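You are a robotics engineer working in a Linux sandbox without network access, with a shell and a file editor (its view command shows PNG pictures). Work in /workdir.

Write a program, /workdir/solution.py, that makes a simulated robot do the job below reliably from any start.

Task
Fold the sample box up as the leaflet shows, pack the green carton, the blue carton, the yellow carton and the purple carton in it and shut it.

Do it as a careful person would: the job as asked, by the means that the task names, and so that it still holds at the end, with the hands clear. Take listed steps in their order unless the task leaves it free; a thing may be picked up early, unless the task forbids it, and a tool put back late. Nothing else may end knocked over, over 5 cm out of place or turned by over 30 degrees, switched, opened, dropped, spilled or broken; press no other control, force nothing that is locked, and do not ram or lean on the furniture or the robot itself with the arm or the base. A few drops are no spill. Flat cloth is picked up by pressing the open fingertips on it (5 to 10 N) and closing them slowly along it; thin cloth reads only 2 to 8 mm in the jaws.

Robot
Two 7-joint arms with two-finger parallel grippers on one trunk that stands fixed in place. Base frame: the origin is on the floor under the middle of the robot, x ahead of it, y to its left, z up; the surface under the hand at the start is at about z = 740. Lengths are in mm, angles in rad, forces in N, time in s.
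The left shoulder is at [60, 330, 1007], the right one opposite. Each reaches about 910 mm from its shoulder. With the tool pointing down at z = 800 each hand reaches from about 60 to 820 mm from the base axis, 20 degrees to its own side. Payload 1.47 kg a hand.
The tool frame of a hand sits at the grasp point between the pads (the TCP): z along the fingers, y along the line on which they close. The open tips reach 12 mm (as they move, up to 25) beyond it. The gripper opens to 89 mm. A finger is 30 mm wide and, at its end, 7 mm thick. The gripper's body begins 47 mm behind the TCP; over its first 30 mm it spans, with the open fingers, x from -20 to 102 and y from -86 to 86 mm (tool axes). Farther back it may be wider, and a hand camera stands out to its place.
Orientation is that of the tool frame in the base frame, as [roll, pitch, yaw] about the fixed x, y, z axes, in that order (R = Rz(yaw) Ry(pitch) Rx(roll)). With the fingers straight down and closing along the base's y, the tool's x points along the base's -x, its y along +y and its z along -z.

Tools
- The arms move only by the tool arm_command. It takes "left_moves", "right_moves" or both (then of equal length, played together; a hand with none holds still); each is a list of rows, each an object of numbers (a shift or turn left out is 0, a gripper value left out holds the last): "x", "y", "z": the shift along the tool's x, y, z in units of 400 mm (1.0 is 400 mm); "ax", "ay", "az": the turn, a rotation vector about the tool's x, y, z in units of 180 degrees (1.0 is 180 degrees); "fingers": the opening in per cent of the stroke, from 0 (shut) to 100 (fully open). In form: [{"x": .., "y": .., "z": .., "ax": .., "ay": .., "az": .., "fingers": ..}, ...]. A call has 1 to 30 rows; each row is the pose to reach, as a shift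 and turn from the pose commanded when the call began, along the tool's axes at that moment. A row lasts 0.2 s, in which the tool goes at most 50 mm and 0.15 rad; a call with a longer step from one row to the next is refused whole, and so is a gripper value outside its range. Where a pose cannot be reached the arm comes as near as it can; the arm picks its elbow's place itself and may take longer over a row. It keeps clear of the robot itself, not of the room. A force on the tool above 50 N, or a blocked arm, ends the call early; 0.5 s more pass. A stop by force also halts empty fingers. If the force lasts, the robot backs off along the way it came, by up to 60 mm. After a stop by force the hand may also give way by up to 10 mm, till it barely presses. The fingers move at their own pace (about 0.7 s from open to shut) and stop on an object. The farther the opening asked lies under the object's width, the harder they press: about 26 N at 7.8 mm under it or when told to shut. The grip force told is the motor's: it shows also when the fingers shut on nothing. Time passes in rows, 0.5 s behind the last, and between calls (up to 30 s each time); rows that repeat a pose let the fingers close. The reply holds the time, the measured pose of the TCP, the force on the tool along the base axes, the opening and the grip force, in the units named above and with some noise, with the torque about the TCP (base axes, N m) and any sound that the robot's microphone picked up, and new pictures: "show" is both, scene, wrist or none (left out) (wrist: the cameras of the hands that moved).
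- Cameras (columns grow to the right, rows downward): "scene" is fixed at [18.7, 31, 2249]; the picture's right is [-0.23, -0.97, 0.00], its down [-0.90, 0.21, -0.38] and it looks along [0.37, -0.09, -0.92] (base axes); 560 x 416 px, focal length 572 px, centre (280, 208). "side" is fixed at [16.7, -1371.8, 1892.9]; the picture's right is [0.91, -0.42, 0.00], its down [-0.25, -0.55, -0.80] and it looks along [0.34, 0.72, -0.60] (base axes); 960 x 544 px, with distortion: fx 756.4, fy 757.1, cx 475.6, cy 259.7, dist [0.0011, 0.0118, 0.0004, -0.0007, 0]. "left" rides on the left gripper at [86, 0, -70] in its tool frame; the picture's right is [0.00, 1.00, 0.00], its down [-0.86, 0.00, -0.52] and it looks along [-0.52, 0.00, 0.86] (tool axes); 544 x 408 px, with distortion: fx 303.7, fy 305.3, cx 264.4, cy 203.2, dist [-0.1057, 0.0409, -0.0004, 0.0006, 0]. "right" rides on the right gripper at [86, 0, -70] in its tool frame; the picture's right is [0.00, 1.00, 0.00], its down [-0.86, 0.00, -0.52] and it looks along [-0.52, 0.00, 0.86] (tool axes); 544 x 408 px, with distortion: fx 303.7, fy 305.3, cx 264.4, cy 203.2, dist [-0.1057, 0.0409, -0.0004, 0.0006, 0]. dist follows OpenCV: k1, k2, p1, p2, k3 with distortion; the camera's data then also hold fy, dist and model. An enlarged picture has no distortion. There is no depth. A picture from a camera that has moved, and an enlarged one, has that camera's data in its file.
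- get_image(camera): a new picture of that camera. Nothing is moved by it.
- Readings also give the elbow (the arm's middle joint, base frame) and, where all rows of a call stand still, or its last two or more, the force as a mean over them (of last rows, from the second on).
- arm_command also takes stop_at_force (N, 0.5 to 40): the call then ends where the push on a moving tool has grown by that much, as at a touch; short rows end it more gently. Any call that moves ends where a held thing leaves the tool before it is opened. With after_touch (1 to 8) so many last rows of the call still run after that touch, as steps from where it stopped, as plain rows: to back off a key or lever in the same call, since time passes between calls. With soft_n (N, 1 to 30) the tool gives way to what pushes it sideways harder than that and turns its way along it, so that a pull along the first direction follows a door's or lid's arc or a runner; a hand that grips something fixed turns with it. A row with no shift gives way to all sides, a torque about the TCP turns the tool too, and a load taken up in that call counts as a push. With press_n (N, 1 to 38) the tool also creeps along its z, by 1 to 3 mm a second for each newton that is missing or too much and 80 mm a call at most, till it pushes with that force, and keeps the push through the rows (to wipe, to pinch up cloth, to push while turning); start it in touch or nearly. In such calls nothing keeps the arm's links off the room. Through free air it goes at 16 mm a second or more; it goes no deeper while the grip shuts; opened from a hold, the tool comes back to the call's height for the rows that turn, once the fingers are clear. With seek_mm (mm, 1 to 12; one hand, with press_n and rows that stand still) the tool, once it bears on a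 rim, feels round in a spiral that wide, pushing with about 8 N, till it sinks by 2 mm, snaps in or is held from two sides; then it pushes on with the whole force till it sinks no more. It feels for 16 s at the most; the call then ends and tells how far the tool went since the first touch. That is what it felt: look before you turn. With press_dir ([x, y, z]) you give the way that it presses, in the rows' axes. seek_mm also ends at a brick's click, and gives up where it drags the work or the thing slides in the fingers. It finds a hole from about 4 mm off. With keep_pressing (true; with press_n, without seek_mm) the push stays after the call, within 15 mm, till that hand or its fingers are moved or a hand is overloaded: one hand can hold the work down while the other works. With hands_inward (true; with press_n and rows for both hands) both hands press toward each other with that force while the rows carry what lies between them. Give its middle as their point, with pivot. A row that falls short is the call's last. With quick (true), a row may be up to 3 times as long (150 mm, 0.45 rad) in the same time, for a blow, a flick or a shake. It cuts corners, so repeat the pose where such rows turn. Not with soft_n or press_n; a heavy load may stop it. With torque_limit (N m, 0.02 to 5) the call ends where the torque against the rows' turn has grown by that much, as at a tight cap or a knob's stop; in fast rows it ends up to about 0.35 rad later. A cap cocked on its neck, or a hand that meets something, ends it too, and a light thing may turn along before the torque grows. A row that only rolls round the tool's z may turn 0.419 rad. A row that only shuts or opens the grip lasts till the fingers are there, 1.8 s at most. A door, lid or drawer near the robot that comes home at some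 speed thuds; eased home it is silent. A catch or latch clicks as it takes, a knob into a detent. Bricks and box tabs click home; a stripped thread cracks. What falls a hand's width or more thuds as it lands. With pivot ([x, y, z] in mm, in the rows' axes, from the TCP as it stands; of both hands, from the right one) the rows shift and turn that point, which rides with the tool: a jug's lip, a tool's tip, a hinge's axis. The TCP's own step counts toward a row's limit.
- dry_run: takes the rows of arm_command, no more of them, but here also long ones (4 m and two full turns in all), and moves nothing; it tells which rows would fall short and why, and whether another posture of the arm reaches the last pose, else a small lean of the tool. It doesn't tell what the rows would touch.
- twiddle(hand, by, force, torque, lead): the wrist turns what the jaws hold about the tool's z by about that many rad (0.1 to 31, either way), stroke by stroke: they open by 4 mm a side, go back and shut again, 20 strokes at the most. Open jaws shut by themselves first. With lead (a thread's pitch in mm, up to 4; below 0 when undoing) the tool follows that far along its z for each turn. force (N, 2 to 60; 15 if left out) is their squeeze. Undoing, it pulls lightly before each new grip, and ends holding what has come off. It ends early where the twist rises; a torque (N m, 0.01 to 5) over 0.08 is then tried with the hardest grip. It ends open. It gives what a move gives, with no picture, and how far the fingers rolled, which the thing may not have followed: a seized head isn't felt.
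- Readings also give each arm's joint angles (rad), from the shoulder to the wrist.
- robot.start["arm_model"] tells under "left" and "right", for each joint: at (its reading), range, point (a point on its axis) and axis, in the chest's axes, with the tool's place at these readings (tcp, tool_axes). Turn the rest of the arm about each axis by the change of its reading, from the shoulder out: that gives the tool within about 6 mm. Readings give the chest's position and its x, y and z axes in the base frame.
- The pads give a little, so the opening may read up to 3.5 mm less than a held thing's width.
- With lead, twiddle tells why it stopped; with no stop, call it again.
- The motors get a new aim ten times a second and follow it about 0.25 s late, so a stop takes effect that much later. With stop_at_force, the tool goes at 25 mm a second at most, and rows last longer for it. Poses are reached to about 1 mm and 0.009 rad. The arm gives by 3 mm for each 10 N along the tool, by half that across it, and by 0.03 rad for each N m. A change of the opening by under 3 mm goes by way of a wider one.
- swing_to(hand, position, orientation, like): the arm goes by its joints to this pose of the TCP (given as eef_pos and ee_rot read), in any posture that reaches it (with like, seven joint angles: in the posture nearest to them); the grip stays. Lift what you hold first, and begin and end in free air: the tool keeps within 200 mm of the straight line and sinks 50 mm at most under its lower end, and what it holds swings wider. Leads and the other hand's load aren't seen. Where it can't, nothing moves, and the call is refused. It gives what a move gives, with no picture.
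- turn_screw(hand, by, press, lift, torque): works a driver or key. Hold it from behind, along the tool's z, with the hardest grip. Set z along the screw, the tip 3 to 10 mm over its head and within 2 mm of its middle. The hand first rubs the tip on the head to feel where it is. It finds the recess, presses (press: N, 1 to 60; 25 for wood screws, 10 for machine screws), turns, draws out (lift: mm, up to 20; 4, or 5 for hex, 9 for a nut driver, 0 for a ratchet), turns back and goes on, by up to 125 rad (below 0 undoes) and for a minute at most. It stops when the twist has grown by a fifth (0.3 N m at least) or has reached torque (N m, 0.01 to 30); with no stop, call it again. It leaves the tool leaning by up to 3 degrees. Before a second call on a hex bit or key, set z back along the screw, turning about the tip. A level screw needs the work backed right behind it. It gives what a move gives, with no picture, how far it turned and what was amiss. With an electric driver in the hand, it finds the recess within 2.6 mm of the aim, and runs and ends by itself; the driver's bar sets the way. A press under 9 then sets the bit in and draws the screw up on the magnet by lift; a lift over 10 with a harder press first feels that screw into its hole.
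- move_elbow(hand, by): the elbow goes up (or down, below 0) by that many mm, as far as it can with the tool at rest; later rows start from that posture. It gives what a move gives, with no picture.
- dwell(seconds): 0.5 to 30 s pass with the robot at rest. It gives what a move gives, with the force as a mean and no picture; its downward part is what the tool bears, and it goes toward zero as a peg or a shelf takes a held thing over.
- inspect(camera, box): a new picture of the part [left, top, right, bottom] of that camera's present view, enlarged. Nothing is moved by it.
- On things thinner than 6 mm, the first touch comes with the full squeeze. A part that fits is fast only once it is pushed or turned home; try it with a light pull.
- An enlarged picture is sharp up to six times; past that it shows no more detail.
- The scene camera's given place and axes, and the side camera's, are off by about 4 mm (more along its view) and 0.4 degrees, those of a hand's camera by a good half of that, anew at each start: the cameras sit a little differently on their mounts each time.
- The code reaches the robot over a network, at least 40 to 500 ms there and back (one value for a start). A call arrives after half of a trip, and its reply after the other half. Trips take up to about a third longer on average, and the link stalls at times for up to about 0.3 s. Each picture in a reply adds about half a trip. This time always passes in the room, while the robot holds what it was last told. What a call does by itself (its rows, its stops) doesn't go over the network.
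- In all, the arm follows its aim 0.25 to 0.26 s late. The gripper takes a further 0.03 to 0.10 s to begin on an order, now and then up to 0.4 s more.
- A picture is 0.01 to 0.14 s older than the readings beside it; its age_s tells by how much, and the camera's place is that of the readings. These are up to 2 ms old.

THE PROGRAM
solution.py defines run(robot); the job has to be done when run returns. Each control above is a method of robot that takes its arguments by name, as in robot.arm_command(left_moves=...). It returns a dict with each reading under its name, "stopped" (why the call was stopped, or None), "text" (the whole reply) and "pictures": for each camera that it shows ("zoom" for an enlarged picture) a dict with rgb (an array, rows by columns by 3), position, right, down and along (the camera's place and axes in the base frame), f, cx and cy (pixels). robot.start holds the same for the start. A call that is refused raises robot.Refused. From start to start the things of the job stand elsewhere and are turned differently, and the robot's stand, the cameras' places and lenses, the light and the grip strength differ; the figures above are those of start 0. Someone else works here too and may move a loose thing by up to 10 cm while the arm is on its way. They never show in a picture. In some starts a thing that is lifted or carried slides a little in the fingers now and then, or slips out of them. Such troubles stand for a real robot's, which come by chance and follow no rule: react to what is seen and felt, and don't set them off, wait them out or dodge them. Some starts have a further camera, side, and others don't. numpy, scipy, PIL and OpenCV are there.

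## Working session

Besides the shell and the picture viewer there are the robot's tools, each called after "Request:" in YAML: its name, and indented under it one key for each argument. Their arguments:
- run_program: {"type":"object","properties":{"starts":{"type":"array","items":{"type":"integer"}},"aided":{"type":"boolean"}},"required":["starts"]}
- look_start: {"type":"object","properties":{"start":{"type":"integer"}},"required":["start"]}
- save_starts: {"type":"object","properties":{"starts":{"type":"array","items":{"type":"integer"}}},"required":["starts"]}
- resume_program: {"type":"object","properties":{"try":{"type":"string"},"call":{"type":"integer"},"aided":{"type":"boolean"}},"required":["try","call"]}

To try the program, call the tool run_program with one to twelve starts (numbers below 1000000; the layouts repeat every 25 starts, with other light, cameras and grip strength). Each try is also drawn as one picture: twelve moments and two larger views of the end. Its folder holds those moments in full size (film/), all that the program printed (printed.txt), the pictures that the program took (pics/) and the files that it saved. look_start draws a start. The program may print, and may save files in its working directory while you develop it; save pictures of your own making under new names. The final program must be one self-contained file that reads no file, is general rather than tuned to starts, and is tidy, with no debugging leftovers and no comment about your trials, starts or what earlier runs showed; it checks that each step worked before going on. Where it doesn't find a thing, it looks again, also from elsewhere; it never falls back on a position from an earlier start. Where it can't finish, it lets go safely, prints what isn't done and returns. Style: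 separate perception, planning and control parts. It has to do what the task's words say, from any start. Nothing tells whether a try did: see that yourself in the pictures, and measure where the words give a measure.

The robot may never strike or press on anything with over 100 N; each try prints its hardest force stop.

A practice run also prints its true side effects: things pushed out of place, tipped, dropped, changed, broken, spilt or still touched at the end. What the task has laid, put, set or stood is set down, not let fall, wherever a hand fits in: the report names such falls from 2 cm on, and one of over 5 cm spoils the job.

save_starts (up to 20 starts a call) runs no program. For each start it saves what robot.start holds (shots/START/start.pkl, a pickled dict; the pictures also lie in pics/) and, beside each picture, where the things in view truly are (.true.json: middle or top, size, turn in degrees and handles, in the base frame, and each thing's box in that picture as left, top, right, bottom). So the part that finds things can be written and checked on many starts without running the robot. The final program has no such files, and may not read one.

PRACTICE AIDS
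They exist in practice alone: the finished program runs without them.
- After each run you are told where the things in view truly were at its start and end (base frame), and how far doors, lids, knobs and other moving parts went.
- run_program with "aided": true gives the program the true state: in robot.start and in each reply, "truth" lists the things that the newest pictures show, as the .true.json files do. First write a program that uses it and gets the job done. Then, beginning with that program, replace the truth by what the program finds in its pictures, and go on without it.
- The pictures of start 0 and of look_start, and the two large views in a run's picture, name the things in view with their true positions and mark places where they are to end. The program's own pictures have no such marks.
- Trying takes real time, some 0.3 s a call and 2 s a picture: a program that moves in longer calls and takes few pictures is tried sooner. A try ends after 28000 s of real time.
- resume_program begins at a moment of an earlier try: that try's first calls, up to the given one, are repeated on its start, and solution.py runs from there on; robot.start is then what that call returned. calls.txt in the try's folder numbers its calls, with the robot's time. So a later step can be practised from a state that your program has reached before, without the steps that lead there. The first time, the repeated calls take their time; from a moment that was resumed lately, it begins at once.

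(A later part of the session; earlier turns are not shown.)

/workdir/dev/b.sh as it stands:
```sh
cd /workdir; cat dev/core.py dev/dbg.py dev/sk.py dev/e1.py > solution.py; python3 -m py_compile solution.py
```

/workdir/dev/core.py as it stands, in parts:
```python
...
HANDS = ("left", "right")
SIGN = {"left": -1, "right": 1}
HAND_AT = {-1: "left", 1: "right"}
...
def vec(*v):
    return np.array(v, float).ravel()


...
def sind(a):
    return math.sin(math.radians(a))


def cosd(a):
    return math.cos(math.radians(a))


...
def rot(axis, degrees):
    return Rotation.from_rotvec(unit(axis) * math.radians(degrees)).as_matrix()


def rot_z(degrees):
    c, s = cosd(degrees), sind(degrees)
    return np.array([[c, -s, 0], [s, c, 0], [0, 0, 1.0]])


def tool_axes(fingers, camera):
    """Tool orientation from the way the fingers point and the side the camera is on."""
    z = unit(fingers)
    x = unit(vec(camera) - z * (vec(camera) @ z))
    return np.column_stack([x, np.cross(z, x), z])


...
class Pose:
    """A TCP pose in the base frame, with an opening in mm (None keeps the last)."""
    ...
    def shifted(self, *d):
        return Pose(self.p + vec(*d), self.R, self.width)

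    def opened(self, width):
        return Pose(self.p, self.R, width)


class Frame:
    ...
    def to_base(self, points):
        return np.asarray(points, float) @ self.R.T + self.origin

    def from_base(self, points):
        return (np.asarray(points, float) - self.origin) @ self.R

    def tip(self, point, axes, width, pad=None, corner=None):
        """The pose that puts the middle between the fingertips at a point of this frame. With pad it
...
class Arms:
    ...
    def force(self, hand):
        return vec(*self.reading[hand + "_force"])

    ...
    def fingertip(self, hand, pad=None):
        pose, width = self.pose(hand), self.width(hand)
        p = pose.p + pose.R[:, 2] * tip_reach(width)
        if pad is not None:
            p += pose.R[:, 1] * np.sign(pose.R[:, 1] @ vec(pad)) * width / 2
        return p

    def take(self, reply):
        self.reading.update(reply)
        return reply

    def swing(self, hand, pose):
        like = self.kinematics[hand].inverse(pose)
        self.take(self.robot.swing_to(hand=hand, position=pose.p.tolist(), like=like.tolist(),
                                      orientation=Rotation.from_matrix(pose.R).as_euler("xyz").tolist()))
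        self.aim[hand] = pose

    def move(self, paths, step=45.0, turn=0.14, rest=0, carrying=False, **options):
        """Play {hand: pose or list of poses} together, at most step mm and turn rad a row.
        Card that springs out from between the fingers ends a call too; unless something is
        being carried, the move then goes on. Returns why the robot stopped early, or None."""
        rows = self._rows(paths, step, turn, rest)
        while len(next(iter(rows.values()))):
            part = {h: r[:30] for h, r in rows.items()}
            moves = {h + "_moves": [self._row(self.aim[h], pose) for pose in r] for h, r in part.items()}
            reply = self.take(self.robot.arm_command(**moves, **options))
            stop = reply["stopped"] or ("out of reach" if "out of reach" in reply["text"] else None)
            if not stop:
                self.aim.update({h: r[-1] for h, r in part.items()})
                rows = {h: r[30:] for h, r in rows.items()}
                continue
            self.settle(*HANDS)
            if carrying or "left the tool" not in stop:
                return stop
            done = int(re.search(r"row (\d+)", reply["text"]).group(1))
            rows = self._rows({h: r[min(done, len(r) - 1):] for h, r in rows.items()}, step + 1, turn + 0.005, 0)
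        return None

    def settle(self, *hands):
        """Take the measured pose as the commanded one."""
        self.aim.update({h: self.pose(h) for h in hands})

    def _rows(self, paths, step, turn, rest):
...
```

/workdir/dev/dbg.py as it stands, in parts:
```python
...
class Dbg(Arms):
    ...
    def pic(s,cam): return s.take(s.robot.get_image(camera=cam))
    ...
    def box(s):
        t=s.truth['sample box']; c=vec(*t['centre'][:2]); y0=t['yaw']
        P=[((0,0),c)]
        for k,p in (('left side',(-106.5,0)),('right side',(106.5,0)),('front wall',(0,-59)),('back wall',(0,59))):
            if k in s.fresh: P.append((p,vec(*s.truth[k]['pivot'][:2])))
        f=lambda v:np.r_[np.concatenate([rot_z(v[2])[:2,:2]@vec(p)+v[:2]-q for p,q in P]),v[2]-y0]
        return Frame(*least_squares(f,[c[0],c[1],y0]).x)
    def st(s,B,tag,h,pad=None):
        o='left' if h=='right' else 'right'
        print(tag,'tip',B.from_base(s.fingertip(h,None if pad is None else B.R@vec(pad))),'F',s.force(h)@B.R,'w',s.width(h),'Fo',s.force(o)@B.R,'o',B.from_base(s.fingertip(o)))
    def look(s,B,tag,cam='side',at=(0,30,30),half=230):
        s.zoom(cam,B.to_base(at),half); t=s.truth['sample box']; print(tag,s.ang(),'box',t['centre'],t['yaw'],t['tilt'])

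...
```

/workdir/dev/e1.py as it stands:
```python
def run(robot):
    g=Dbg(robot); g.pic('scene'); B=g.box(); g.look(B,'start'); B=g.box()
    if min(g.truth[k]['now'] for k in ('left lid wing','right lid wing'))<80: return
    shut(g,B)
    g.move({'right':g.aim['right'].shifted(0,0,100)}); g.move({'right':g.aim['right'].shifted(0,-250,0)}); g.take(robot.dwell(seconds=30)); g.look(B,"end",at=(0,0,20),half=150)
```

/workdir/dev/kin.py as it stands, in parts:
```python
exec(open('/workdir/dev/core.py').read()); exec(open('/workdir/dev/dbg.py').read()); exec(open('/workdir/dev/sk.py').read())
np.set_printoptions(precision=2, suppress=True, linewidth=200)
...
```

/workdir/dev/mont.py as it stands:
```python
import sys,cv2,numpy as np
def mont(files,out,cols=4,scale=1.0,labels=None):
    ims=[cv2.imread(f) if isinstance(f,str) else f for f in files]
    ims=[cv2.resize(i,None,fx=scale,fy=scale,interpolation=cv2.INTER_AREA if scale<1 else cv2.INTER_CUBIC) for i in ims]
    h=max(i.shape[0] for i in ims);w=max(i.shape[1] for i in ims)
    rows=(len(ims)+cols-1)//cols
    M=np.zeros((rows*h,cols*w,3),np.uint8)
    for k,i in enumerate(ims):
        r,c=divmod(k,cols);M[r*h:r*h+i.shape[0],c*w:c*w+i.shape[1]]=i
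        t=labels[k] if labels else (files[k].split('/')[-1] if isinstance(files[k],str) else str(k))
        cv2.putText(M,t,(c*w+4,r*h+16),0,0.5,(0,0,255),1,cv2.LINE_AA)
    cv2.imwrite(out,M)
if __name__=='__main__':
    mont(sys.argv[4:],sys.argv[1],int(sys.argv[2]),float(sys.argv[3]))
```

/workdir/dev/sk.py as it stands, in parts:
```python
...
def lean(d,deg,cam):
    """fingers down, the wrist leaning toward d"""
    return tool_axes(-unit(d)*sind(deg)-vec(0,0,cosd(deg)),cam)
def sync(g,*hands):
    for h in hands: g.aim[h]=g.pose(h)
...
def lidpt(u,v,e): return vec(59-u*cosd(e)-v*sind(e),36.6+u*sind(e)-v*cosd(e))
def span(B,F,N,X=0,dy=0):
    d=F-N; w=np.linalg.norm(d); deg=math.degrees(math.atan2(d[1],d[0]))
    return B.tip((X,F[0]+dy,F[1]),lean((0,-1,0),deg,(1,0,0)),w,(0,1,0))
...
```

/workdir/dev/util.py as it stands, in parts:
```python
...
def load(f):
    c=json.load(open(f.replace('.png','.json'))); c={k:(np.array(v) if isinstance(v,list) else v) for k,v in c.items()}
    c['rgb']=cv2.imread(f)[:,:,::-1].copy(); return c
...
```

Request:
resume_program:
  try: "040_start0"
  call: 210
  aided: true

```text
start 0: the program ran to its end; ended at 487 s after 31 calls; force stops 0; side effects: none; picture: runs/041_start0/film.png
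truly, at the start (base frame, mm): sample box middle [542.0, 40.0, 742.0], turned 166.0 degrees; green carton middle [721.0, 269.0, 750.0], turned -174.0 degrees; sample box inside top [541.0, 38.0, 743.0], turned 166.0 degrees; blue carton middle [690.0, 185.0, 750.0], turned -108.0 degrees; yellow carton middle [402.0, -325.0, 750.0], turned 160.0 degrees; purple carton middle [534.0, -446.0, 750.0], turned 95.0 degrees; sample box lid flap middle [490.0, -169.0, 742.0], turned to -0.0 degrees (shut 90.0, open 0.0); sample box right lid wing middle [394.0, -78.0, 742.0], turned to 0.0 degrees (shut 90.0, open 0.0); sample box lid middle [506.0, -104.0, 742.0], turned to 0.0 degrees (shut 90.0, open 0.0); sample box back wall middle [523.0, -35.0, 742.0], turned to -0.0 degrees (shut 90.0, open 0.0); sample box right back ear middle [403.0, -4.0, 742.0], turned to 0.0 degrees (shut 90.0, open 0.0); sample box left lid wing middle [616.0, -134.0, 742.0], turned to 0.0 degrees (shut 90.0, open 0.0); sample box left back ear middle [643.0, -64.0, 742.0], turned to 0.0 degrees (shut 90.0, open 0.0); sample box right side middle [421.0, 70.0, 742.0], turned to -0.0 degrees (shut 90.0, open 0.0); sample box left side middle [662.0, 10.0, 742.0], turned to -0.0 degrees (shut 90.0, open 0.0); sample box front wall middle [560.0, 114.0, 742.0], turned to -0.0 degrees (shut 90.0, open 0.0)
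truly, at the end (base frame, mm): sample box middle [450.0, -14.0, 741.0], turned -93.0 degrees; green carton middle [483.0, 31.0, 753.0], turned 177.0 degrees; sample box inside top [452.0, -14.0, 743.0], turned -93.0 degrees; blue carton middle [440.0, 32.0, 753.0], turned 178.0 degrees; yellow carton middle [479.0, -64.0, 753.0], turned 177.0 degrees; purple carton middle [434.0, -63.0, 753.0], turned 178.0 degrees; sample box left lid wing middle [515.0, 84.0, 823.0], turned to 91.6 degrees (shut 90.0, open 0.0); sample box left side middle [456.0, 92.0, 759.0], turned to 90.2 degrees (shut 90.0, open 0.0); sample box right lid wing middle [505.0, -118.0, 823.0], turned to 94.2 degrees (shut 90.0, open 0.0); sample box left back ear middle [510.0, 69.0, 759.0], turned to 89.3 degrees (shut 90.0, open 0.0); sample box lid flap middle [503.0, -17.0, 882.0], turned to 51.5 degrees (shut 90.0, open 0.0); sample box right side middle [445.0, -121.0, 759.0], turned to 90.2 degrees (shut 90.0, open 0.0); sample box lid middle [523.0, -18.0, 822.0], turned to 47.5 degrees (shut 90.0, open 0.0); sample box right front ear middle [390.0, -97.0, 759.0], turned to 89.4 degrees (shut 90.0, open 0.0); sample box right back ear middle [501.0, -103.0, 759.0], turned to 92.9 degrees (shut 90.0, open 0.0); sample box back wall middle [520.0, -18.0, 755.0], turned to 51.5 degrees (shut 90.0, open 0.0)
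truly, parts that move: sample box lid flap turns from 90 (shut) to 0 (open) degrees: -0 at the start, -10.5 to 91 on the way, 51.5 at the end; sample box right lid wing turns from 90 (shut) to 0 (open) degrees: 0 at the start, 0 to 159.8 on the way, 94.2 at the end; sample box lid turns from 90 (shut) to 0 (open) degrees: 0 at the start, -0.1 to 81.9 on the way, 47.5 at the end; sample box back wall turns from 90 (shut) to 0 (open) degrees: -0 at the start, -0 to 90.8 on the way, 51.5 at the end; sample box right back ear turns from 90 (shut) to 0 (open) degrees: 0 at the start, 0 to 93.2 on the way, 92.9 at the end; sample box left lid wing turns from 90 (shut) to 0 (open) degrees: 0 at the start, 0 to 156.9 on the way, 91.6 at the end; sample box left back ear turns from 90 (shut) to 0 (open) degrees: 0 at the start, 0 to 93.5 on the way, 89.3 at the end; sample box right side turns from 90 (shut) to 0 (open) degrees: -0 at the start, -0 to 90.3 on the way, 90.2 at the end
start ls=90 rs=90 lbe=93 rbe=93 llw=92 rlw=94 wt=92 iw=86 fw=89 rfe=89 box [443.0, -17.0, 741.0] -93.0 0
edge tip [ 23.  190.5  28.1] F [0.1 1.6 0.8] w 70.8 Fo [-0.5 -1.  -0.9] o [-13.4 -77.3  23. ]
up tip [ 23.5  68.1 123.3] F [-1.3  1.3  0.8] w 70.3 Fo [-0.5 -0.6 -0.1] o [-13.5 -76.9  23.1]
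arc tip [ 22.3 -20.7  69.8] F [0.3 0.  2. ] w 61.6 Fo [-0.2  0.3 -0.2] o [-13.6 -76.8  23.2]
  lbe=93 rbe=93 rlw=94 wt=92 iw=86 fw=89 bw=91 rfe=89 lf=51 lid=66 box [443.0, -17.0, 741.0] -93.0 0
stop tip [ 22.3 -20.1  69.8] F [-0.3 -0.3  1.3] w 61.4 Fo [ 0.6 -0.8 -0.5] o [33.9 76.2 14.2]
near tip [ 22.6 -60.2  67.6] F [-0.8 -0.4  2. ] w 55.1 Fo [0.7 0.3 0.1] o [32.9 76.1 13.6]
   ! stopped in row 4 (right hand): the held thing left the tool; the commanded pose is now the measured one
push tip [ 21.1 -42.5  59. ] F [ 0.9 -7.1  3.8] w 36.6 Fo [0.9 5.5 0.5] o [30.5 82.1 14.4]
  rs=90 rbe=93 rlw=94 wt=92 iw=86 fw=89 bw=85 rfe=89 lf=87 lid=76 box [446.0, -15.0, 741.0] -93.0 0
   ! stopped in row 2 (right hand): the held thing left the tool; the commanded pose is now the measured one
   ! stopped in row 3 (right hand): the held thing left the tool; the commanded pose is now the measured one
down tip [ 20.5 -44.7  46.7] F [  2.7 -10.8  15.3] w 37.1 Fo [ 0.3  4.5 -0.9] o [28.4 85.9 14.5]
  rs=90 rbe=93 rlw=94 wt=92 iw=86 fw=91 bw=84 rfe=90 lf=76 lid=82 box [450.0, -14.0, 741.0] -92.0 0
8 tip [20.2 -7.9 55.9] F [ 3.3 -7.5 19.9] w 37.5 Fo [ 0.5  5.7 -0.1] o [28.4 85.9 14.5]
  rs=90 rbe=93 rlw=94 wt=93 iw=86 fw=89 bw=84 rfe=89 lf=74 lid=82 box [450.0, -14.0, 741.0] -92.0 0
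   ! stopped in row 6 (right hand): the held thing left the tool; the commanded pose is now the measured one
off lbe=89 rbe=93 rlw=94 wt=93 iw=86 fw=89 bw=87 rfe=89 lf=55 lid=73 box [450.0, -14.0, 741.0] -93.0 0
off rs=90 rbe=93 rlw=94 wt=93 iw=86 fw=89 bw=86 rfe=89 lf=55 lid=74 box [450.0, -14.0, 741.0] -93.0 0
end ls=90 rs=90 lbe=89 rbe=93 llw=92 rlw=94 bw=52 rfe=89 lf=52 lid=48 box [450.0, -14.0, 741.0] -93.0 0
```

```bash
cd /workdir
python3 - <<'E'
s=open('/workdir/dev/core.py').read()
old=s[s.index("            self.settle(*HANDS)\n            if carrying"):s.index("        return None\n\n    def settle")]
new='''            meant = dict(self.aim)
            self.settle(*HANDS)
            if carrying or "left the tool" not in stop:
                return stop
            done = int(re.search(r"row (\\d+)", reply["text"]).group(1))
            remaining = {h: rows[h][min(done, len(rows[h]) - 1):] if h in rows else meant[h] for h in HANDS}
            rows = self._rows(remaining, step + 1, turn + 0.005, 0)
'''
s=s.replace(old,new)
open('/workdir/dev/core.py','w').write(s)
E
cat >> dev/sk.py <<'E'
def shut(g,B,X=22):
    h='right'; out=vec(0,1,0)
    def T(a,p,dz=0): return B.tip((X,60.5+141*cosd(a)-p,1.5+141*sind(a)-14+dz),lean(out,6*max(0,1-a/50),(1,0,0)),70,out)
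    def U(e,r=86,w=62): F=lidpt(r,-1.5,e); return span(B,F,F-vec(w,0),X)
    AF=rot((1,0,0),12)@lean((-1,0,0),25,(0,-1,0)); S=lambda x,y,z:B.tip((x,y,z),AF,0,corner=(0,1,0))
    g.move({h:[B.tip((150,120,170),lean(out,0,(1,0,0)),76),T(16,-26,110),T(16,-26)],
            'left':[B.tip((-170,-70,150),lean((1,0,0),0,(1,0,0)),0),S(-50,-75,90),S(-15,-70,26)]},rest=1); sync(g,h,'left')
    g.move({h:[T(16,7)],'left':S(-15,-62,26)},step=6); g.st(B,'edge',h,out)
    g.move({h:[T(a,8*(1-a/150),-6*a/90) for a in (20,25,32,40,48,56,64,72,80,86)]},step=22,rest=1); g.st(B,'up',h,out)
    g.move({h:[U(e) for e in (80,70,60,50,40,30,21)]},step=12,rest=1); g.st(B,'arc',h,out)
    AL=lean((-1,0,0),30,(0,1,0)); S2=lambda x,y,z:B.tip((x,y,z),AL,0,corner=(0,-1,0))
    g.move({'left':[S(-20,-72,30),S(-120,-80,110),B.tip((-230,-20,170),lean((1,0,0),0,(1,0,0)),0),S2(-150,110,130),S2(-40,85,50),S2(X+12,72,14)]},rest=1); sync(g,'left')
    g.look(B,' ',at=(0,0,40),half=170); B=g.box()
    g.move({'left':S2(X+12,60.5,14)},step=4,rest=1); g.st(B,'stop',h,out)
    def G(e,u,v=15): return span(B,lidpt(70,-1.5,e),lidpt(u,v,e),X)
    W=38.
    def H(e,N,dy=0):
        d=vec(N)-lidpt(0,-1.5,e); u0=d@vec(-cosd(e),sind(e)); v0=d@vec(-sind(e),-cosd(e))
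        return span(B,lidpt(u0-math.sqrt(W*W-v0*v0),-1.5,e),vec(N),X,dy).opened(W)
    g.move({h:[G(21,146,0),G(21,135,18),H(21,lidpt(122,18,21))]},step=8,rest=1); g.st(B,'near',h,-out)
    u=103.5; dy=2
    for i in range(3):
        g.move({h:H(21,lidpt(u,18,21),dy),'left':S2(X+12,58.5,14)},step=4,rest=2); g.st(B,'push',h,-out); g.look(B,' ',at=(0,0,40),half=170)
        back=B.from_base(g.fingertip('left'))[1]-15-60.5
        err=lidpt(u,18,21)[0]+back-B.from_base(g.fingertip(h,B.R@-out))[1]; print('back',back,'err',err)
        if abs(err)<1: break
        dy+=err
    g.move({h:[H(16,lidpt(u,18,16),dy),H(12.5,lidpt(u,18,12.5),dy)]},step=4,rest=1); g.st(B,'down',h,-out); g.look(B,' ',at=(0,0,40),half=170)
    for e,N in ((9,(-47,41)),(6,(-54,41.5)),(3,(-57,45)),(0,(-57,47)),(-3,(-57,45)),(-6,(-57,42))):
        g.move({h:H(e,N,dy*(e>7)),'left':S2(X+12,58.5 if e>7 else 60,14)},step=4,rest=1); g.st(B,str(e),h,out); g.look(B,' ',at=(0,0,40),half=170)
        if g.force(h)[2]>14: break
    g.take(g.robot.dwell(seconds=5))
    g.move({h:g.aim[h].shifted(0,0,25)},step=4,rest=2); g.look(B,'off',at=(0,0,40),half=170)
    g.move({'left':[S2(X+12,75,14),S2(-60,90,100),S2(-220,60,170)]},step=25); g.look(B,'off',at=(0,0,40),half=170)
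E
sh dev/b.sh
```

```text
(no output)
```

Request:
resume_program:
  try: "040_start0"
  call: 210
  aided: true

```text
start 0: the program ran to its end; ended at 495 s after 40 calls; force stops 0; side effects: none; picture: runs/042_start0/film.png
truly, at the start (base frame, mm): sample box middle [542.0, 40.0, 742.0], turned 166.0 degrees; green carton middle [721.0, 269.0, 750.0], turned -174.0 degrees; sample box inside top [541.0, 38.0, 743.0], turned 166.0 degrees; blue carton middle [690.0, 185.0, 750.0], turned -108.0 degrees; yellow carton middle [402.0, -325.0, 750.0], turned 160.0 degrees; purple carton middle [534.0, -446.0, 750.0], turned 95.0 degrees; sample box lid flap middle [490.0, -169.0, 742.0], turned to -0.0 degrees (shut 90.0, open 0.0); sample box right lid wing middle [394.0, -78.0, 742.0], turned to 0.0 degrees (shut 90.0, open 0.0); sample box lid middle [506.0, -104.0, 742.0], turned to 0.0 degrees (shut 90.0, open 0.0); sample box back wall middle [523.0, -35.0, 742.0], turned to -0.0 degrees (shut 90.0, open 0.0); sample box right back ear middle [403.0, -4.0, 742.0], turned to 0.0 degrees (shut 90.0, open 0.0); sample box left lid wing middle [616.0, -134.0, 742.0], turned to 0.0 degrees (shut 90.0, open 0.0); sample box left back ear middle [643.0, -64.0, 742.0], turned to 0.0 degrees (shut 90.0, open 0.0); sample box right side middle [421.0, 70.0, 742.0], turned to -0.0 degrees (shut 90.0, open 0.0); sample box left side middle [662.0, 10.0, 742.0], turned to -0.0 degrees (shut 90.0, open 0.0); sample box front wall middle [560.0, 114.0, 742.0], turned to -0.0 degrees (shut 90.0, open 0.0)
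truly, at the end (base frame, mm): sample box middle [440.0, -16.0, 741.0], turned -94.0 degrees; green carton middle [473.0, 28.0, 753.0], turned 176.0 degrees; sample box inside top [442.0, -16.0, 743.0], turned -94.0 degrees; blue carton middle [430.0, 30.0, 753.0], turned 176.0 degrees; yellow carton middle [467.0, -66.0, 753.0], turned 176.0 degrees; purple carton middle [422.0, -64.0, 753.0], turned 177.0 degrees; sample box left lid wing middle [452.0, 85.0, 761.0], turned to 91.9 degrees (shut 90.0, open 0.0); sample box left side middle [447.0, 90.0, 759.0], turned to 90.2 degrees (shut 90.0, open 0.0); sample box left back ear middle [502.0, 67.0, 759.0], turned to 89.2 degrees (shut 90.0, open 0.0); sample box right side middle [433.0, -122.0, 759.0], turned to 90.2 degrees (shut 90.0, open 0.0); sample box right lid wing middle [439.0, -117.0, 761.0], turned to 94.2 degrees (shut 90.0, open 0.0); sample box right front ear middle [379.0, -97.0, 759.0], turned to 89.4 degrees (shut 90.0, open 0.0); sample box lid middle [447.0, -16.0, 773.0], turned to 96.8 degrees (shut 90.0, open 0.0); sample box back wall middle [500.0, -20.0, 759.0], turned to 86.6 degrees (shut 90.0, open 0.0); sample box wall top middle [384.0, -12.0, 776.0], turned to 92.3 degrees (shut 90.0, open 0.0); sample box lid flap middle [393.0, -13.0, 757.0], turned to 82.2 degrees (shut 90.0, open 0.0)
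truly, parts that move: sample box lid flap turns from 90 (shut) to 0 (open) degrees: -0 at the start, -0 to 108 on the way, 82.2 at the end; sample box right lid wing turns from 90 (shut) to 0 (open) degrees: 0 at the start, 0 to 94.2 on the way, 94.2 at the end; sample box lid turns from 90 (shut) to 0 (open) degrees: 0 at the start, 0 to 96.8 on the way, 96.8 at the end; sample box back wall turns from 90 (shut) to 0 (open) degrees: -0 at the start, -0 to 90.9 on the way, 86.6 at the end; sample box right back ear turns from 90 (shut) to 0 (open) degrees: 0 at the start, 0 to 92.9 on the way, 92.9 at the end; sample box left lid wing turns from 90 (shut) to 0 (open) degrees: 0 at the start, 0 to 92.5 on the way, 91.9 at the end; sample box left back ear turns from 90 (shut) to 0 (open) degrees: 0 at the start, 0 to 93.2 on the way, 89.2 at the end; sample box right side turns from 90 (shut) to 0 (open) degrees: -0 at the start, -0 to 90.2 on the way, 90.2 at the end
wt=92 iw=86 fw=89 bw=91 rfe=89 lf=51 lid=67 box [443.0, -17.0, 741.0] -93.0 0
stop tip [ 21.9 -19.7  68.9] F [-0.1  0.5  1.1] w 61.4 Fo [-0.5 -0.5 -0.2] o [33.8 75.4 14. ]
near tip [ 22.1 -61.   63. ] F [-1.4 -0.4  0.8] w 38.1 Fo [ 0.9 -0.   0.2] o [33.6 75.6 13.9]
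push tip [ 22.1 -45.3  56.9] F [-0.3 -7.6  2.8] w 38.9 Fo [-0.3  6.8  0.1] o [31.6 77.2 14.6]
  lbe=89 rbe=93 rlw=94 wt=92 iw=86 fw=89 bw=84 rfe=89 lf=95 lid=76 box [441.0, -16.0, 741.0] -93.0 0
back 1.7414520518993015 err 2.9747139141806116
push tip [ 21.9 -42.8  56.7] F [-0.1 -7.6  2.2] w 39.9 Fo [-0.4  5.3  0.5] o [31.5 77.4 14.6]
  rs=90 rbe=93 rlw=94 wt=92 iw=86 fw=89 bw=83 rfe=89 lf=104 lid=76 box [441.0, -16.0, 741.0] -93.0 0
back 1.935425147589541 err 0.683502897399002
down tip [ 21.7 -43.4  40.7] F [ 0.1 -6.1  1.5] w 39.0 Fo [-1.3  4.9 -0.2] o [31.2 77.4 14.8]
  rs=90 rbe=93 rlw=94 wt=92 iw=86 fw=89 bw=85 rfe=89 lf=108 lid=83 box [442.0, -16.0, 741.0] -93.0 0
9 tip [21.6 -5.2 50.4] F [ 1.8 -7.1  5.4] w 39.9 Fo [-0.1  5.7 -0.9] o [31.2 77.6 14.8]
  rs=90 rbe=93 rlw=94 wt=92 iw=86 fw=89 bw=85 rfe=89 lf=107 lid=84 box [442.0, -16.0, 741.0] -93.0 0
   ! stopped in row 4 (right hand): the held thing left the tool; the commanded pose is now the measured one
6 tip [ 21.6 -14.8  47.4] F [-0.4  2.5  3.4] w 37.9 Fo [ 0.  -0.6  0.1] o [34.6 74.3 14. ]
  rs=90 rbe=93 rlw=94 wt=92 iw=86 fw=89 bw=89 rfe=89 lf=93 lid=84 box [441.0, -16.0, 741.0] -94.0 0
3 tip [ 22.1 -19.2  42.3] F [-0.2  1.6  1.7] w 37.5 Fo [ 0.2 -0.1 -0.1] o [34.2 74.7 14.3]
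  rs=90 rbe=93 rlw=94 wt=92 iw=86 fw=89 bw=87 rfe=89 lf=89 lid=90 box [441.0, -16.0, 741.0] -94.0 0
0 tip [ 21.7 -21.   38.5] F [-0.6 -0.1  2.2] w 37.3 Fo [-0.7  1.8  0.4] o [34.2 74.5 14.2]
  rs=90 rbe=93 rlw=94 wt=92 iw=86 fw=89 bw=87 rfe=89 lf=85 lid=94 box [440.0, -16.0, 741.0] -94.0 0
-3 tip [ 22.3 -20.4  34.6] F [-0.4 -1.   2.7] w 37.3 Fo [0.3 0.2 0.1] o [34.2 74.6 14.3]
  rs=90 rbe=93 rlw=94 wt=92 iw=86 fw=89 bw=87 rfe=89 lf=82 lid=97 box [440.0, -16.0, 741.0] -94.0 0
-6 tip [ 22.2 -18.   32.6] F [0.7 2.  5.7] w 37.9 Fo [ 0.4  0.2 -1.5] o [34.5 74.3 14.2]
  rs=90 rbe=93 rlw=94 wt=92 iw=86 fw=89 bw=87 rfe=89 lf=83 lid=96 box [440.0, -16.0, 741.0] -94.0 0
off rs=90 rbe=93 rlw=94 wt=92 iw=86 fw=89 bw=87 rfe=89 lf=82 lid=97 box [440.0, -16.0, 741.0] -94.0 0
off rs=90 rbe=93 rlw=94 wt=92 iw=86 fw=89 bw=87 rfe=89 lf=82 lid=97 box [440.0, -16.0, 741.0] -94.0 0
end ls=90 rs=90 lbe=89 rbe=93 llw=92 rlw=94 wt=92 bw=87 rfe=89 lid=97 box [440.0, -16.0, 741.0] -94.0 0
```

```bash
cd /workdir; grep -c heard runs/042_start0/printed.txt; ls runs/042_start0/pics | tail -5
```

```text
0
293_zoom.png
295_zoom.json
295_zoom.png
300_zoom.json
300_zoom.png
```

View /workdir/runs/042_start0/film.png

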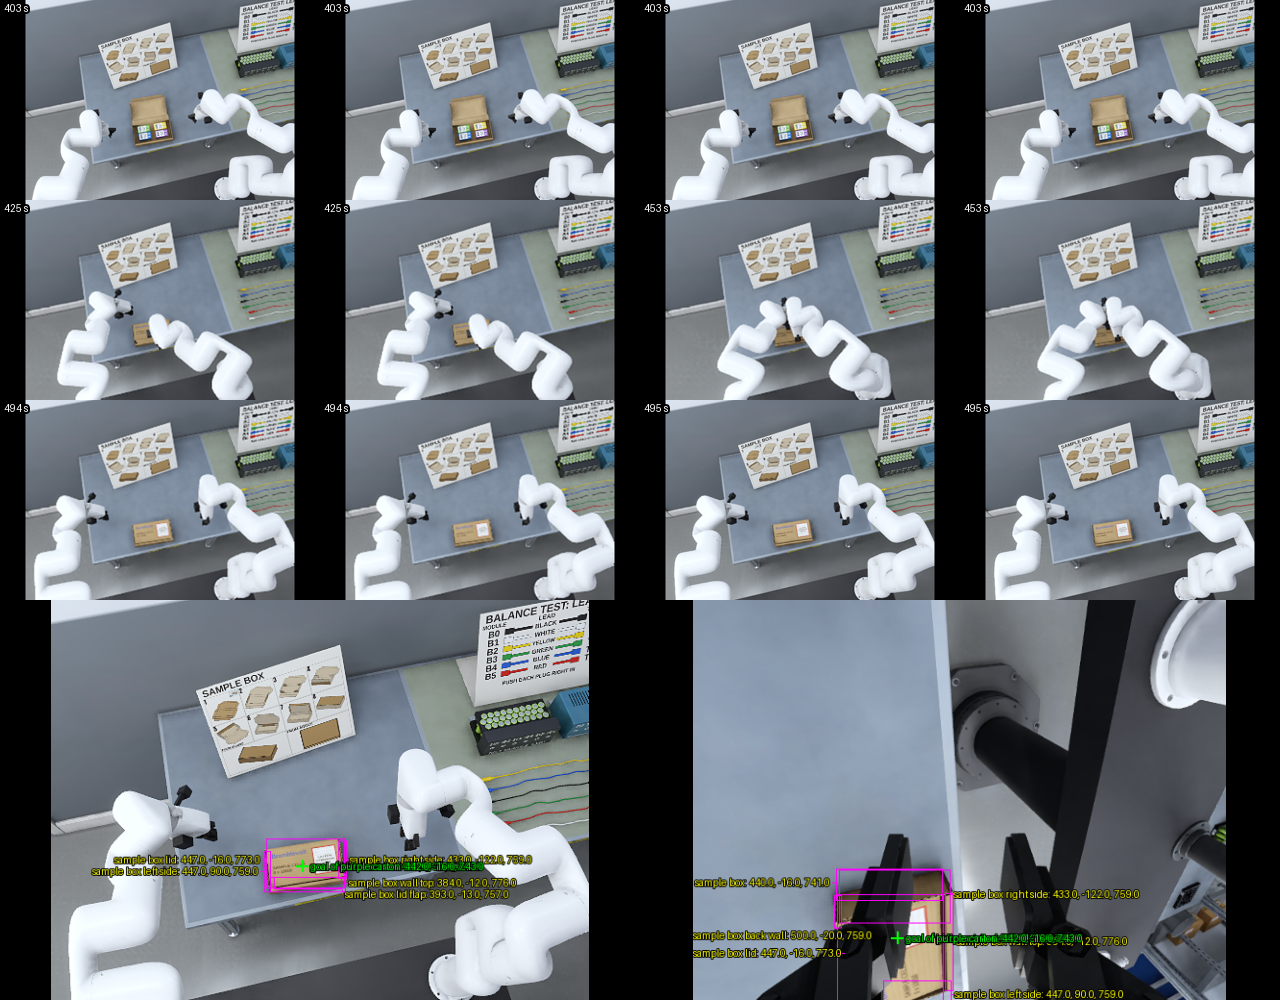

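```bash
cd /workdir; python3 dev/mont.py /tmp/m.png 5 0.68 $(for i in $(seq 0 24); do ls shots/$i/pics/*scene.png | head -1; done); python3 - <<'E'
import json,glob,pickle,numpy as np
for i in range(25):
    s=pickle.load(open(f'/workdir/shots/{i}/start.pkl','rb'))
    T={}
    for f in glob.glob(f'/workdir/shots/{i}/pics/*.true.json'):
        d=json.load(open(f))
        for t in (d if isinstance(d,list) else d['things']): T[t['name']]=t
    b=T.get('sample box'); c=s['pictures']['scene']
    print(i,'box',b and (b['centre'],b['yaw'],b['size']),[ (k[0],[int(x) for x in T[k]['centre'][:2]]) for k in ('green carton','blue carton','yellow carton','purple carton') if k in T],'L',np.round(s['left_eef_pos']).astype(int),'R',np.round(s['right_eef_pos']).astype(int),'cam',np.round(c['position']).astype(int),list(s['pictures']).count('side'))
E
cat dev/util.py dev/orth.py; sed -n '/^def run/,$p' runs/018_start0/solution.py
```

```text
0 box ([542.0, 40.0, 742.0], 166.0, [213.0, 118.0, 3.0]) [('g', [721, 269]), ('b', [690, 185]), ('y', [402, -325]), ('p', [534, -446])] L [ 455  662 1010] R [ 430 -170 1026] cam [  19   31 2249] 1
1 box ([497.0, -16.0, 742.0], -104.0, [213.0, 118.0, 3.0]) [('g', [589, 359]), ('b', [499, 359]), ('y', [444, -201]), ('p', [636, -271])] L [ 449  198 1000] R [ 427 -180 1058] cam [ 225  202 2108] 1
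2 box ([499.0, 14.0, 742.0], -168.0, [213.0, 118.0, 3.0]) [('g', [355, 225]), ('b', [450, 253]), ('y', [604, -256]), ('p', [437, -400])] L [ 372  124 1079] R [ 573 -328 1005] cam [ 470 -194 1803] 1
3 box ([452.0, 17.0, 742.0], -110.0, [213.0, 118.0, 3.0]) [('g', [474, 304]), ('b', [613, 238]), ('y', [584, -167]), ('p', [642, -291])] L [ 449  253 1058] R [ 443 -134  999] cam [ 312 -169 1740] 1
4 box ([509.0, 84.0, 742.0], 106.0, [213.0, 118.0, 3.0]) [('g', [356, 209]), ('b', [564, 355]), ('y', [319, -161]), ('p', [355, -285])] L [ 420  193 1036] R [ 440 -143 1061] cam [ 267  100 1819] 1
5 box ([640.0, 69.0, 742.0], 125.0, [213.0, 118.0, 3.0]) [('g', [774, 256]), ('b', [490, 219]), ('y', [615, -331]), ('p', [719, -234])] L [ 437  151 1021] R [ 446 -672 1023] cam [ 367 -136 1892] 1
6 box ([509.0, 2.0, 742.0], 87.0, [213.0, 118.0, 3.0]) [('g', [382, 224]), ('b', [493, 257]), ('y', [569, -295]), ('p', [478, -194])] L [ 431  169 1070] R [ 368 -134 1075] cam [ 354  -66 1731] 1
7 box ([591.0, 56.0, 742.0], 109.0, [213.0, 118.0, 3.0]) [('g', [636, 253]), ('b', [477, 309]), ('y', [491, -197]), ('p', [729, -212])] L [ 425  184 1023] R [ 438 -149 1050] cam [ 392  229 1767] 1
8 box ([444.0, 73.0, 741.0], -71.0, [213.0, 118.0, 3.0]) [('g', [402, 367]), ('b', [546, 334]), ('y', [351, -163]), ('p', [544, -171])] L [463 266 996] R [ 377 -107 1066] cam [ 159  209 1698] 1
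9 box ([533.0, -64.0, 742.0], -6.0, [213.0, 118.0, 3.0]) [('g', [462, 305]), ('b', [299, 86]), ('y', [401, -208]), ('p', [510, -222])] L [498 193 992] R [ 414 -208 1029] cam [ 144   68 2094] 1
10 box ([545.0, -47.0, 742.0], -74.0, [213.0, 118.0, 3.0]) [('g', [560, 207]), ('b', [579, 323]), ('y', [533, -317]), ('p', [627, -213])] L [ 453  218 1053] R [ 430 -171 1016] cam [ 367  -41 1767] 1
11 box ([469.0, 33.0, 741.0], -87.0, [213.0, 118.0, 3.0]) [('g', [609, 268]), ('b', [501, 304]), ('y', [682, -224]), ('p', [582, -298])] L [ 426  182 1003] R [ 451 -667 1008] cam [ 264 -396 1838] 1
12 box ([598.0, 15.0, 742.0], -63.0, [213.0, 118.0, 3.0]) [('g', [563, 297]), ('b', [785, 309]), ('y', [578, -175]), ('p', [621, -316])] L [ 408  218 1078] R [ 419 -196 1028] cam [ 447  171 1728] 1
13 box ([554.0, 138.0, 742.0], 168.0, [213.0, 118.0, 3.0]) [('g', [495, 354]), ('b', [394, 305]), ('y', [467, -247]), ('p', [345, -44])] L [ 397  238 1041] R [ 511  -97 1044] cam [ 172  108 1720] 1
14 box ([503.0, 1.0, 742.0], 17.0, [213.0, 118.0, 3.0]) [('g', [297, 118]), ('b', [359, 295]), ('y', [551, -182]), ('p', [383, -237])] L [480 235 984] R [ 424 -186 1081] cam [ 210   75 1750] 1
15 box ([600.0, -101.0, 742.0], -136.0, [213.0, 118.0, 3.0]) [('g', [594, 247]), ('b', [502, 130]), ('y', [457, -274]), ('p', [789, -338])] L [ 366  139 1082] R [ 389 -250 1064] cam [ 384  170 1779] 1
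16 box ([479.0, -120.0, 741.0], -55.0, [213.0, 118.0, 3.0]) [('g', [387, 188]), ('b', [503, 171]), ('y', [570, -396]), ('p', [563, -309])] L [459  62 996] R [ 466 -374 1020] cam [ 152  -88 1772] 1
17 box ([469.0, -56.0, 742.0], -154.0, [213.0, 118.0, 3.0]) [('g', [437, 207]), ('b', [610, 133]), ('y', [620, -317]), ('p', [656, 7])] L [612 252 987] R [ 425 -183 1040] cam [ 223  129 1680] 1
18 box ([596.0, -17.0, 742.0], 156.0, [213.0, 118.0, 3.0]) [('g', [435, 176]), ('b', [686, 222]), ('y', [435, -269]), ('p', [534, -332])] L [ 376  110 1080] R [ 420 -196 1010] cam [ 367 -173 1717] 1
19 box ([646.0, 81.0, 742.0], 170.0, [213.0, 118.0, 3.0]) [('g', [508, 365]), ('b', [625, 368]), ('y', [552, -177]), ('p', [657, -252])] L [479 237 980] R [ 449 -114 1050] cam [ 434   59 1760] 1
20 box ([504.0, -45.0, 742.0], 56.0, [213.0, 118.0, 3.0]) [('g', [655, 122]), ('b', [480, 220]), ('y', [498, -388]), ('p', [668, -326])] L [ 439  146 1028] R [ 561 -291 1016] cam [ 343    9 1771] 1
21 box ([392.0, 76.0, 742.0], 161.0, [213.0, 118.0, 3.0]) [('g', [610, 322]), ('b', [366, 302]), ('y', [521, -268]), ('p', [319, -286])] L [473 248 994] R [ 573 -218  981] cam [ 173 -180 1767] 1
22 box ([421.0, 94.0, 742.0], -75.0, [213.0, 118.0, 3.0]) [('g', [387, 315]), ('b', [470, 280]), ('y', [484, -247]), ('p', [696, -115])] L [ 472  349 1060] R [457 -70 990] cam [ 390    6 1733] 1
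23 box ([597.0, 49.0, 742.0], 76.0, [213.0, 118.0, 3.0]) [('g', [606, 242]), ('b', [465, 304]), ('y', [448, -344]), ('p', [609, -181])] L [ 422  191 1066] R [ 428 -176 1023] cam [ 157   50 1735] 1
24 box ([558.0, -20.0, 742.0], -81.0, [213.0, 118.0, 3.0]) [('g', [674, 197]), ('b', [772, 156]), ('y', [475, -242]), ('p', [620, -279])] L [ 456  661 1084] R [ 420 -195 1011] cam [ 353  129 1872] 1
import json,cv2,numpy as np,glob
def load(f):
    c=json.load(open(f.replace('.png','.json'))); c={k:(np.array(v) if isinstance(v,list) else v) for k,v in c.items()}
    c['rgb']=cv2.imread(f)[:,:,::-1].copy(); return c
def proj(c,P):
    d=np.asarray(P,float)-c['position']; z=d@c['along']; x=d@c['right']/z; y=d@c['down']/z
    if 'dist' in c:
        k1,k2,p1,p2,k3=c['dist']; r2=x*x+y*y; s=1+k1*r2+k2*r2**2+k3*r2**3
        x,y=x*s+2*p1*x*y+p2*(r2+2*x*x),y*s+p1*(r2+2*y*y)+2*p2*x*y
    return np.stack([c['cx']+c['f']*x,c['cy']+c.get('fy',c['f'])*y],-1)
import sys,cv2,numpy as np
sys.path.insert(0,'/workdir/dev')
from util import *
def ortho(png,x0,x1,y0,y1,res,z=740):
    c=load(png)
    xs=np.arange(x1,x0,-res); ys=np.arange(y1,y0,-res)
    X,Y=np.meshgrid(xs,ys,indexing='ij')
    uv=proj(c,np.c_[X.ravel(),Y.ravel(),np.full(X.size,z)]).reshape(*X.shape,2).astype(np.float32)
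    im=cv2.remap(np.ascontiguousarray(c['rgb'][:,:,::-1]),uv[...,0],uv[...,1],cv2.INTER_CUBIC)
    for x in range(int(x0//100*100),int(x1),100):
        r=int((x1-x)/res); cv2.line(im,(0,r),(12,r),(0,0,255),1); cv2.putText(im,str(x),(14,r+4),0,0.4,(0,0,255))
    for y in range(int(y0//100*100),int(y1),200):
        r=int((y1-y)/res); cv2.line(im,(r,0),(r,12),(0,0,255),1); cv2.putText(im,str(y),(r-10,24),0,0.4,(0,0,255))
    return im
if __name__=='__main__':
    ims=[ortho(p,-100,1100,-700,700,2.0) for p in sys.argv[2:]]
    while len(ims)%2: ims.append(ims[0]*0)
    cv2.imwrite(sys.argv[1],np.vstack([np.hstack(ims[i:i+2]) for i in range(0,len(ims),2)]))
def run(robot):
    g=Dbg(robot); home(g); g.pic('scene'); B=g.box()
    c=(347+147,-20)
    carry(g,B,centred(c,-135),{'left':((0,-133.7),(0,-1)),'right':((0,229.2),(0,1))})
    B=g.box()
    carry(g,B,centred(c,-90),{'left':((-141.6,30),(-1,0)),'right':((141.6,30),(1,0))})
    B=g.box()
    hold(g,B,-1,(-35,0)); g.look(B,'held'); B=g.box()
    side(g,B,1)
    up(g,'left',120); g.move({'left':g.aim['left'].shifted(0,120,0)})
    hold(g,B,1,(35,0)); g.look(B,'held'); B=g.box()
    side(g,B,-1); g.look(B,'rest'); B=g.box()
    ear(g,B,-1,1); ear(g,B,-1,-1)
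    up(g,'right',120); g.move({'right':g.aim['right'].shifted(0,-120,0)})
    hold(g,B,-1,(-35,20)); g.look(B,'held'); B=g.box()
    ear(g,B,1,1); ear(g,B,1,-1); g.look(B,'ears'); B=g.box()
    front(g,B)
```

View /tmp/m.png

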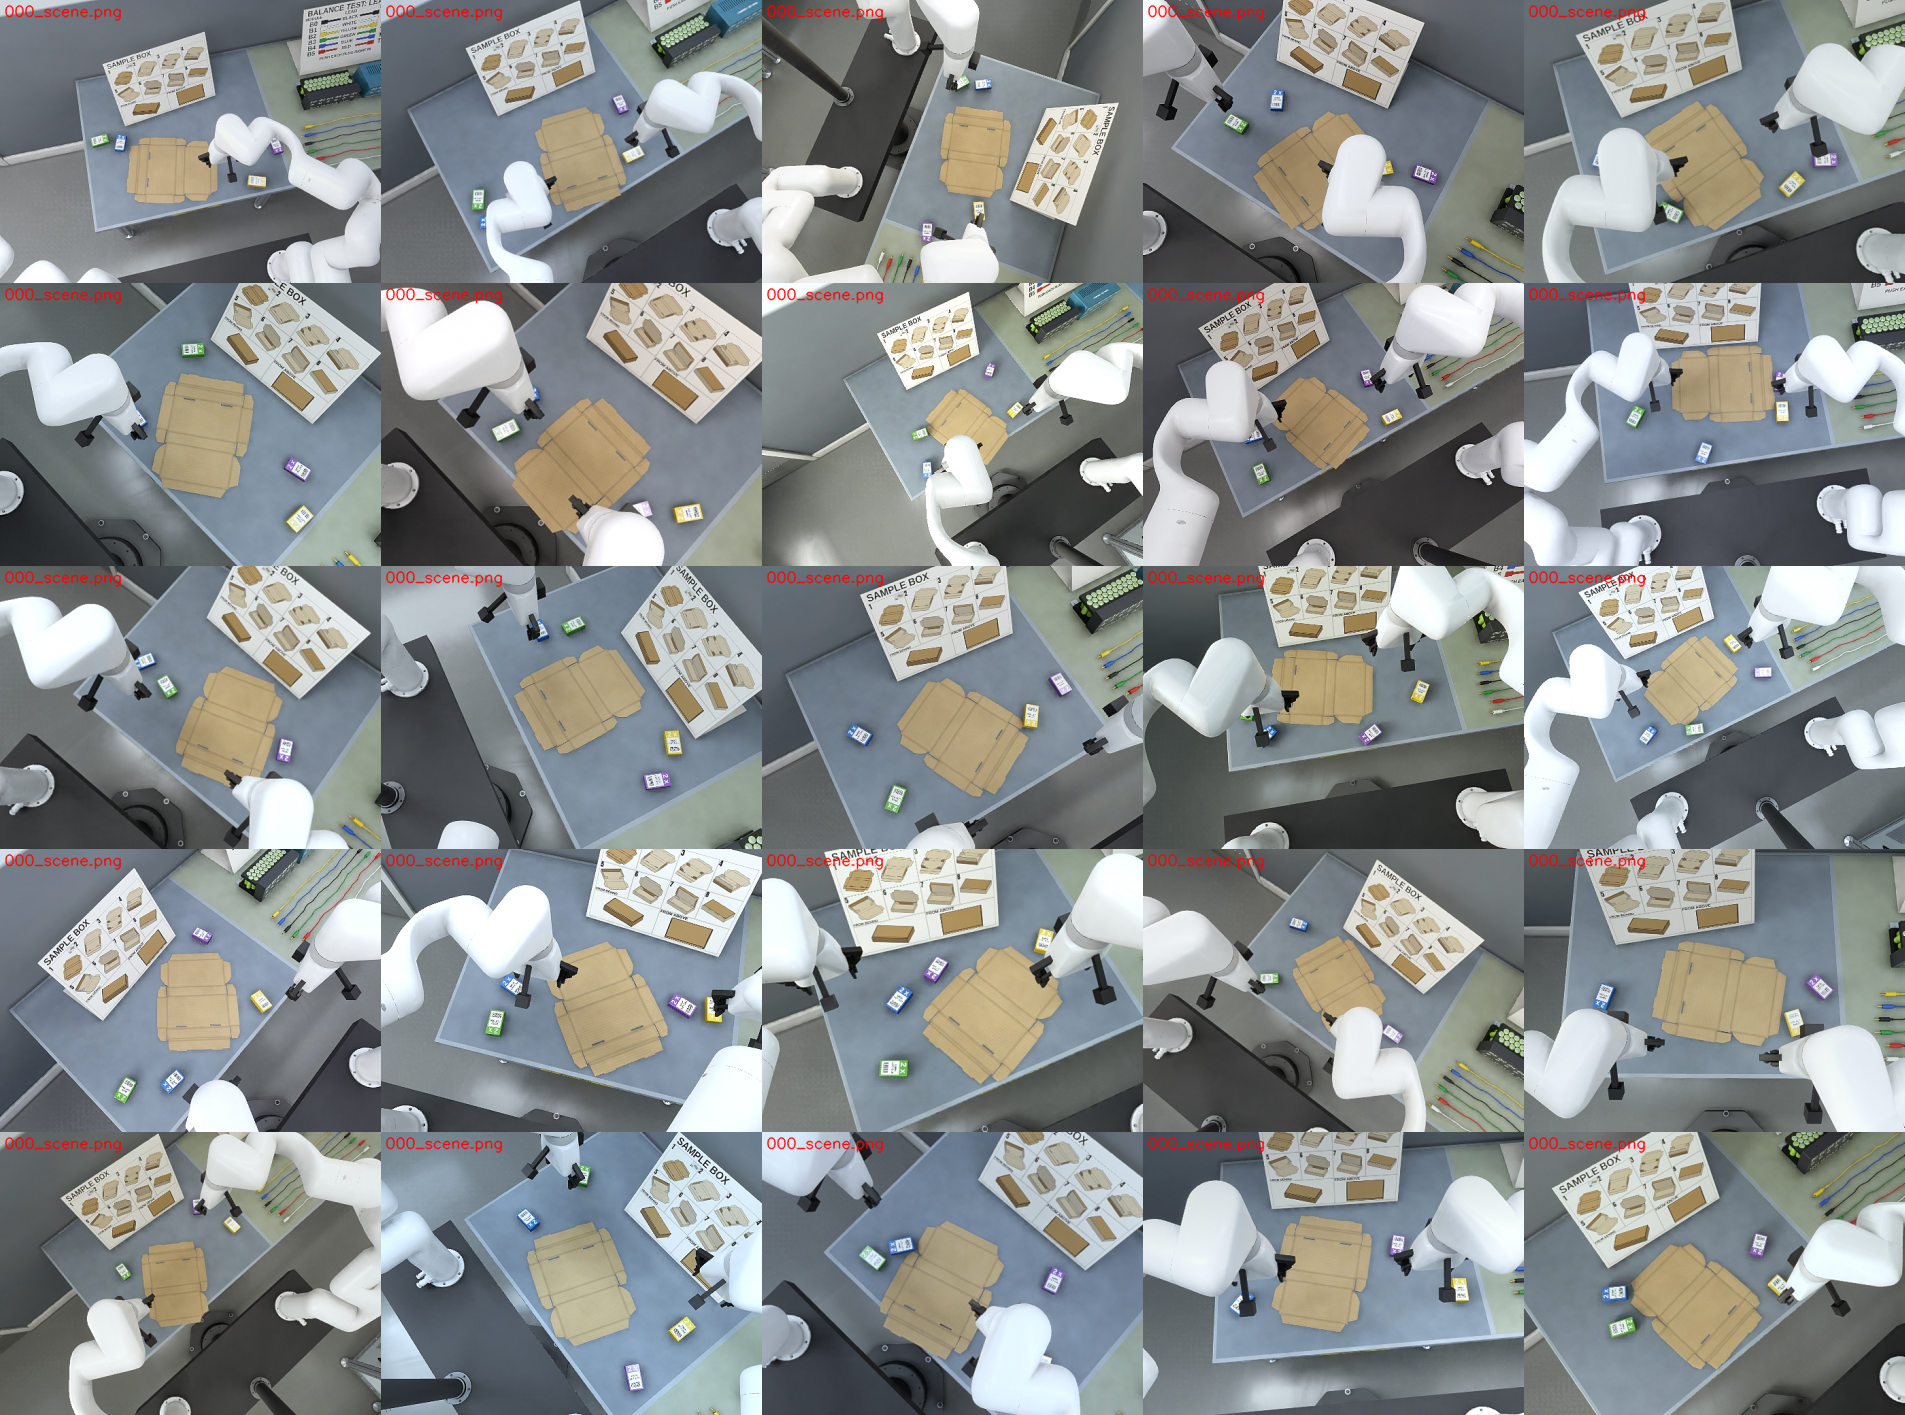

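```bash
cd /workdir; cat > dev/e1.py <<'E'
def gaze(target,R,dist,width=0):
    return Pose(vec(target)-dist*(R@vec(-sind(17),0,cosd(17)))-R@vec(86,0,-70),R,width)
def fwd(tilt,turn=0,side=0):
    return rot_z(turn)@rot((1,0,0),side)@tool_axes((sind(tilt),0,-cosd(tilt)),(1,0,0))
def run(robot):
    g=Dbg(robot)
    for h in HANDS:
        try: g.swing(h,Pose((380,-SIGN[h]*330,1100),fwd(17)))
        except robot.Refused as e: print('refused',e)
    print('t',g.reading['time_s'])
    for x,t in ((390,17),(680,32)):
        print(g.move({h:gaze((x,-SIGN[h]*170,740),fwd(t),520) for h in HANDS},rest=1))
        g.pic('left'); g.pic('right')
    B=g.box(); c=B.to_base((0,47,0)); print('B',B.x,B.y,B.yaw)
    for h in HANDS:
        s=SIGN[h]; o=HAND_AT[-s]
        print(g.move({o:Pose((380,s*360,1050),fwd(0),0)}))
        for R,d in ((fwd(17),450),(fwd(0,s*80),400),(fwd(5,-s*45,s*20),330),(fwd(35,s*20),300)):
            print(g.move({h:gaze(c,R,d)},rest=1),np.round(g.reading[h+'_joint angles'],2).tolist()); g.pic(h)
        g.move({h:Pose((380,-s*360,1050),fwd(0),0)})
    print('t',g.reading['time_s'])
    import json
    json.dump(g.truth,open('truth.json','w'))
E
sh dev/b.sh
```

```text
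(no output)
```

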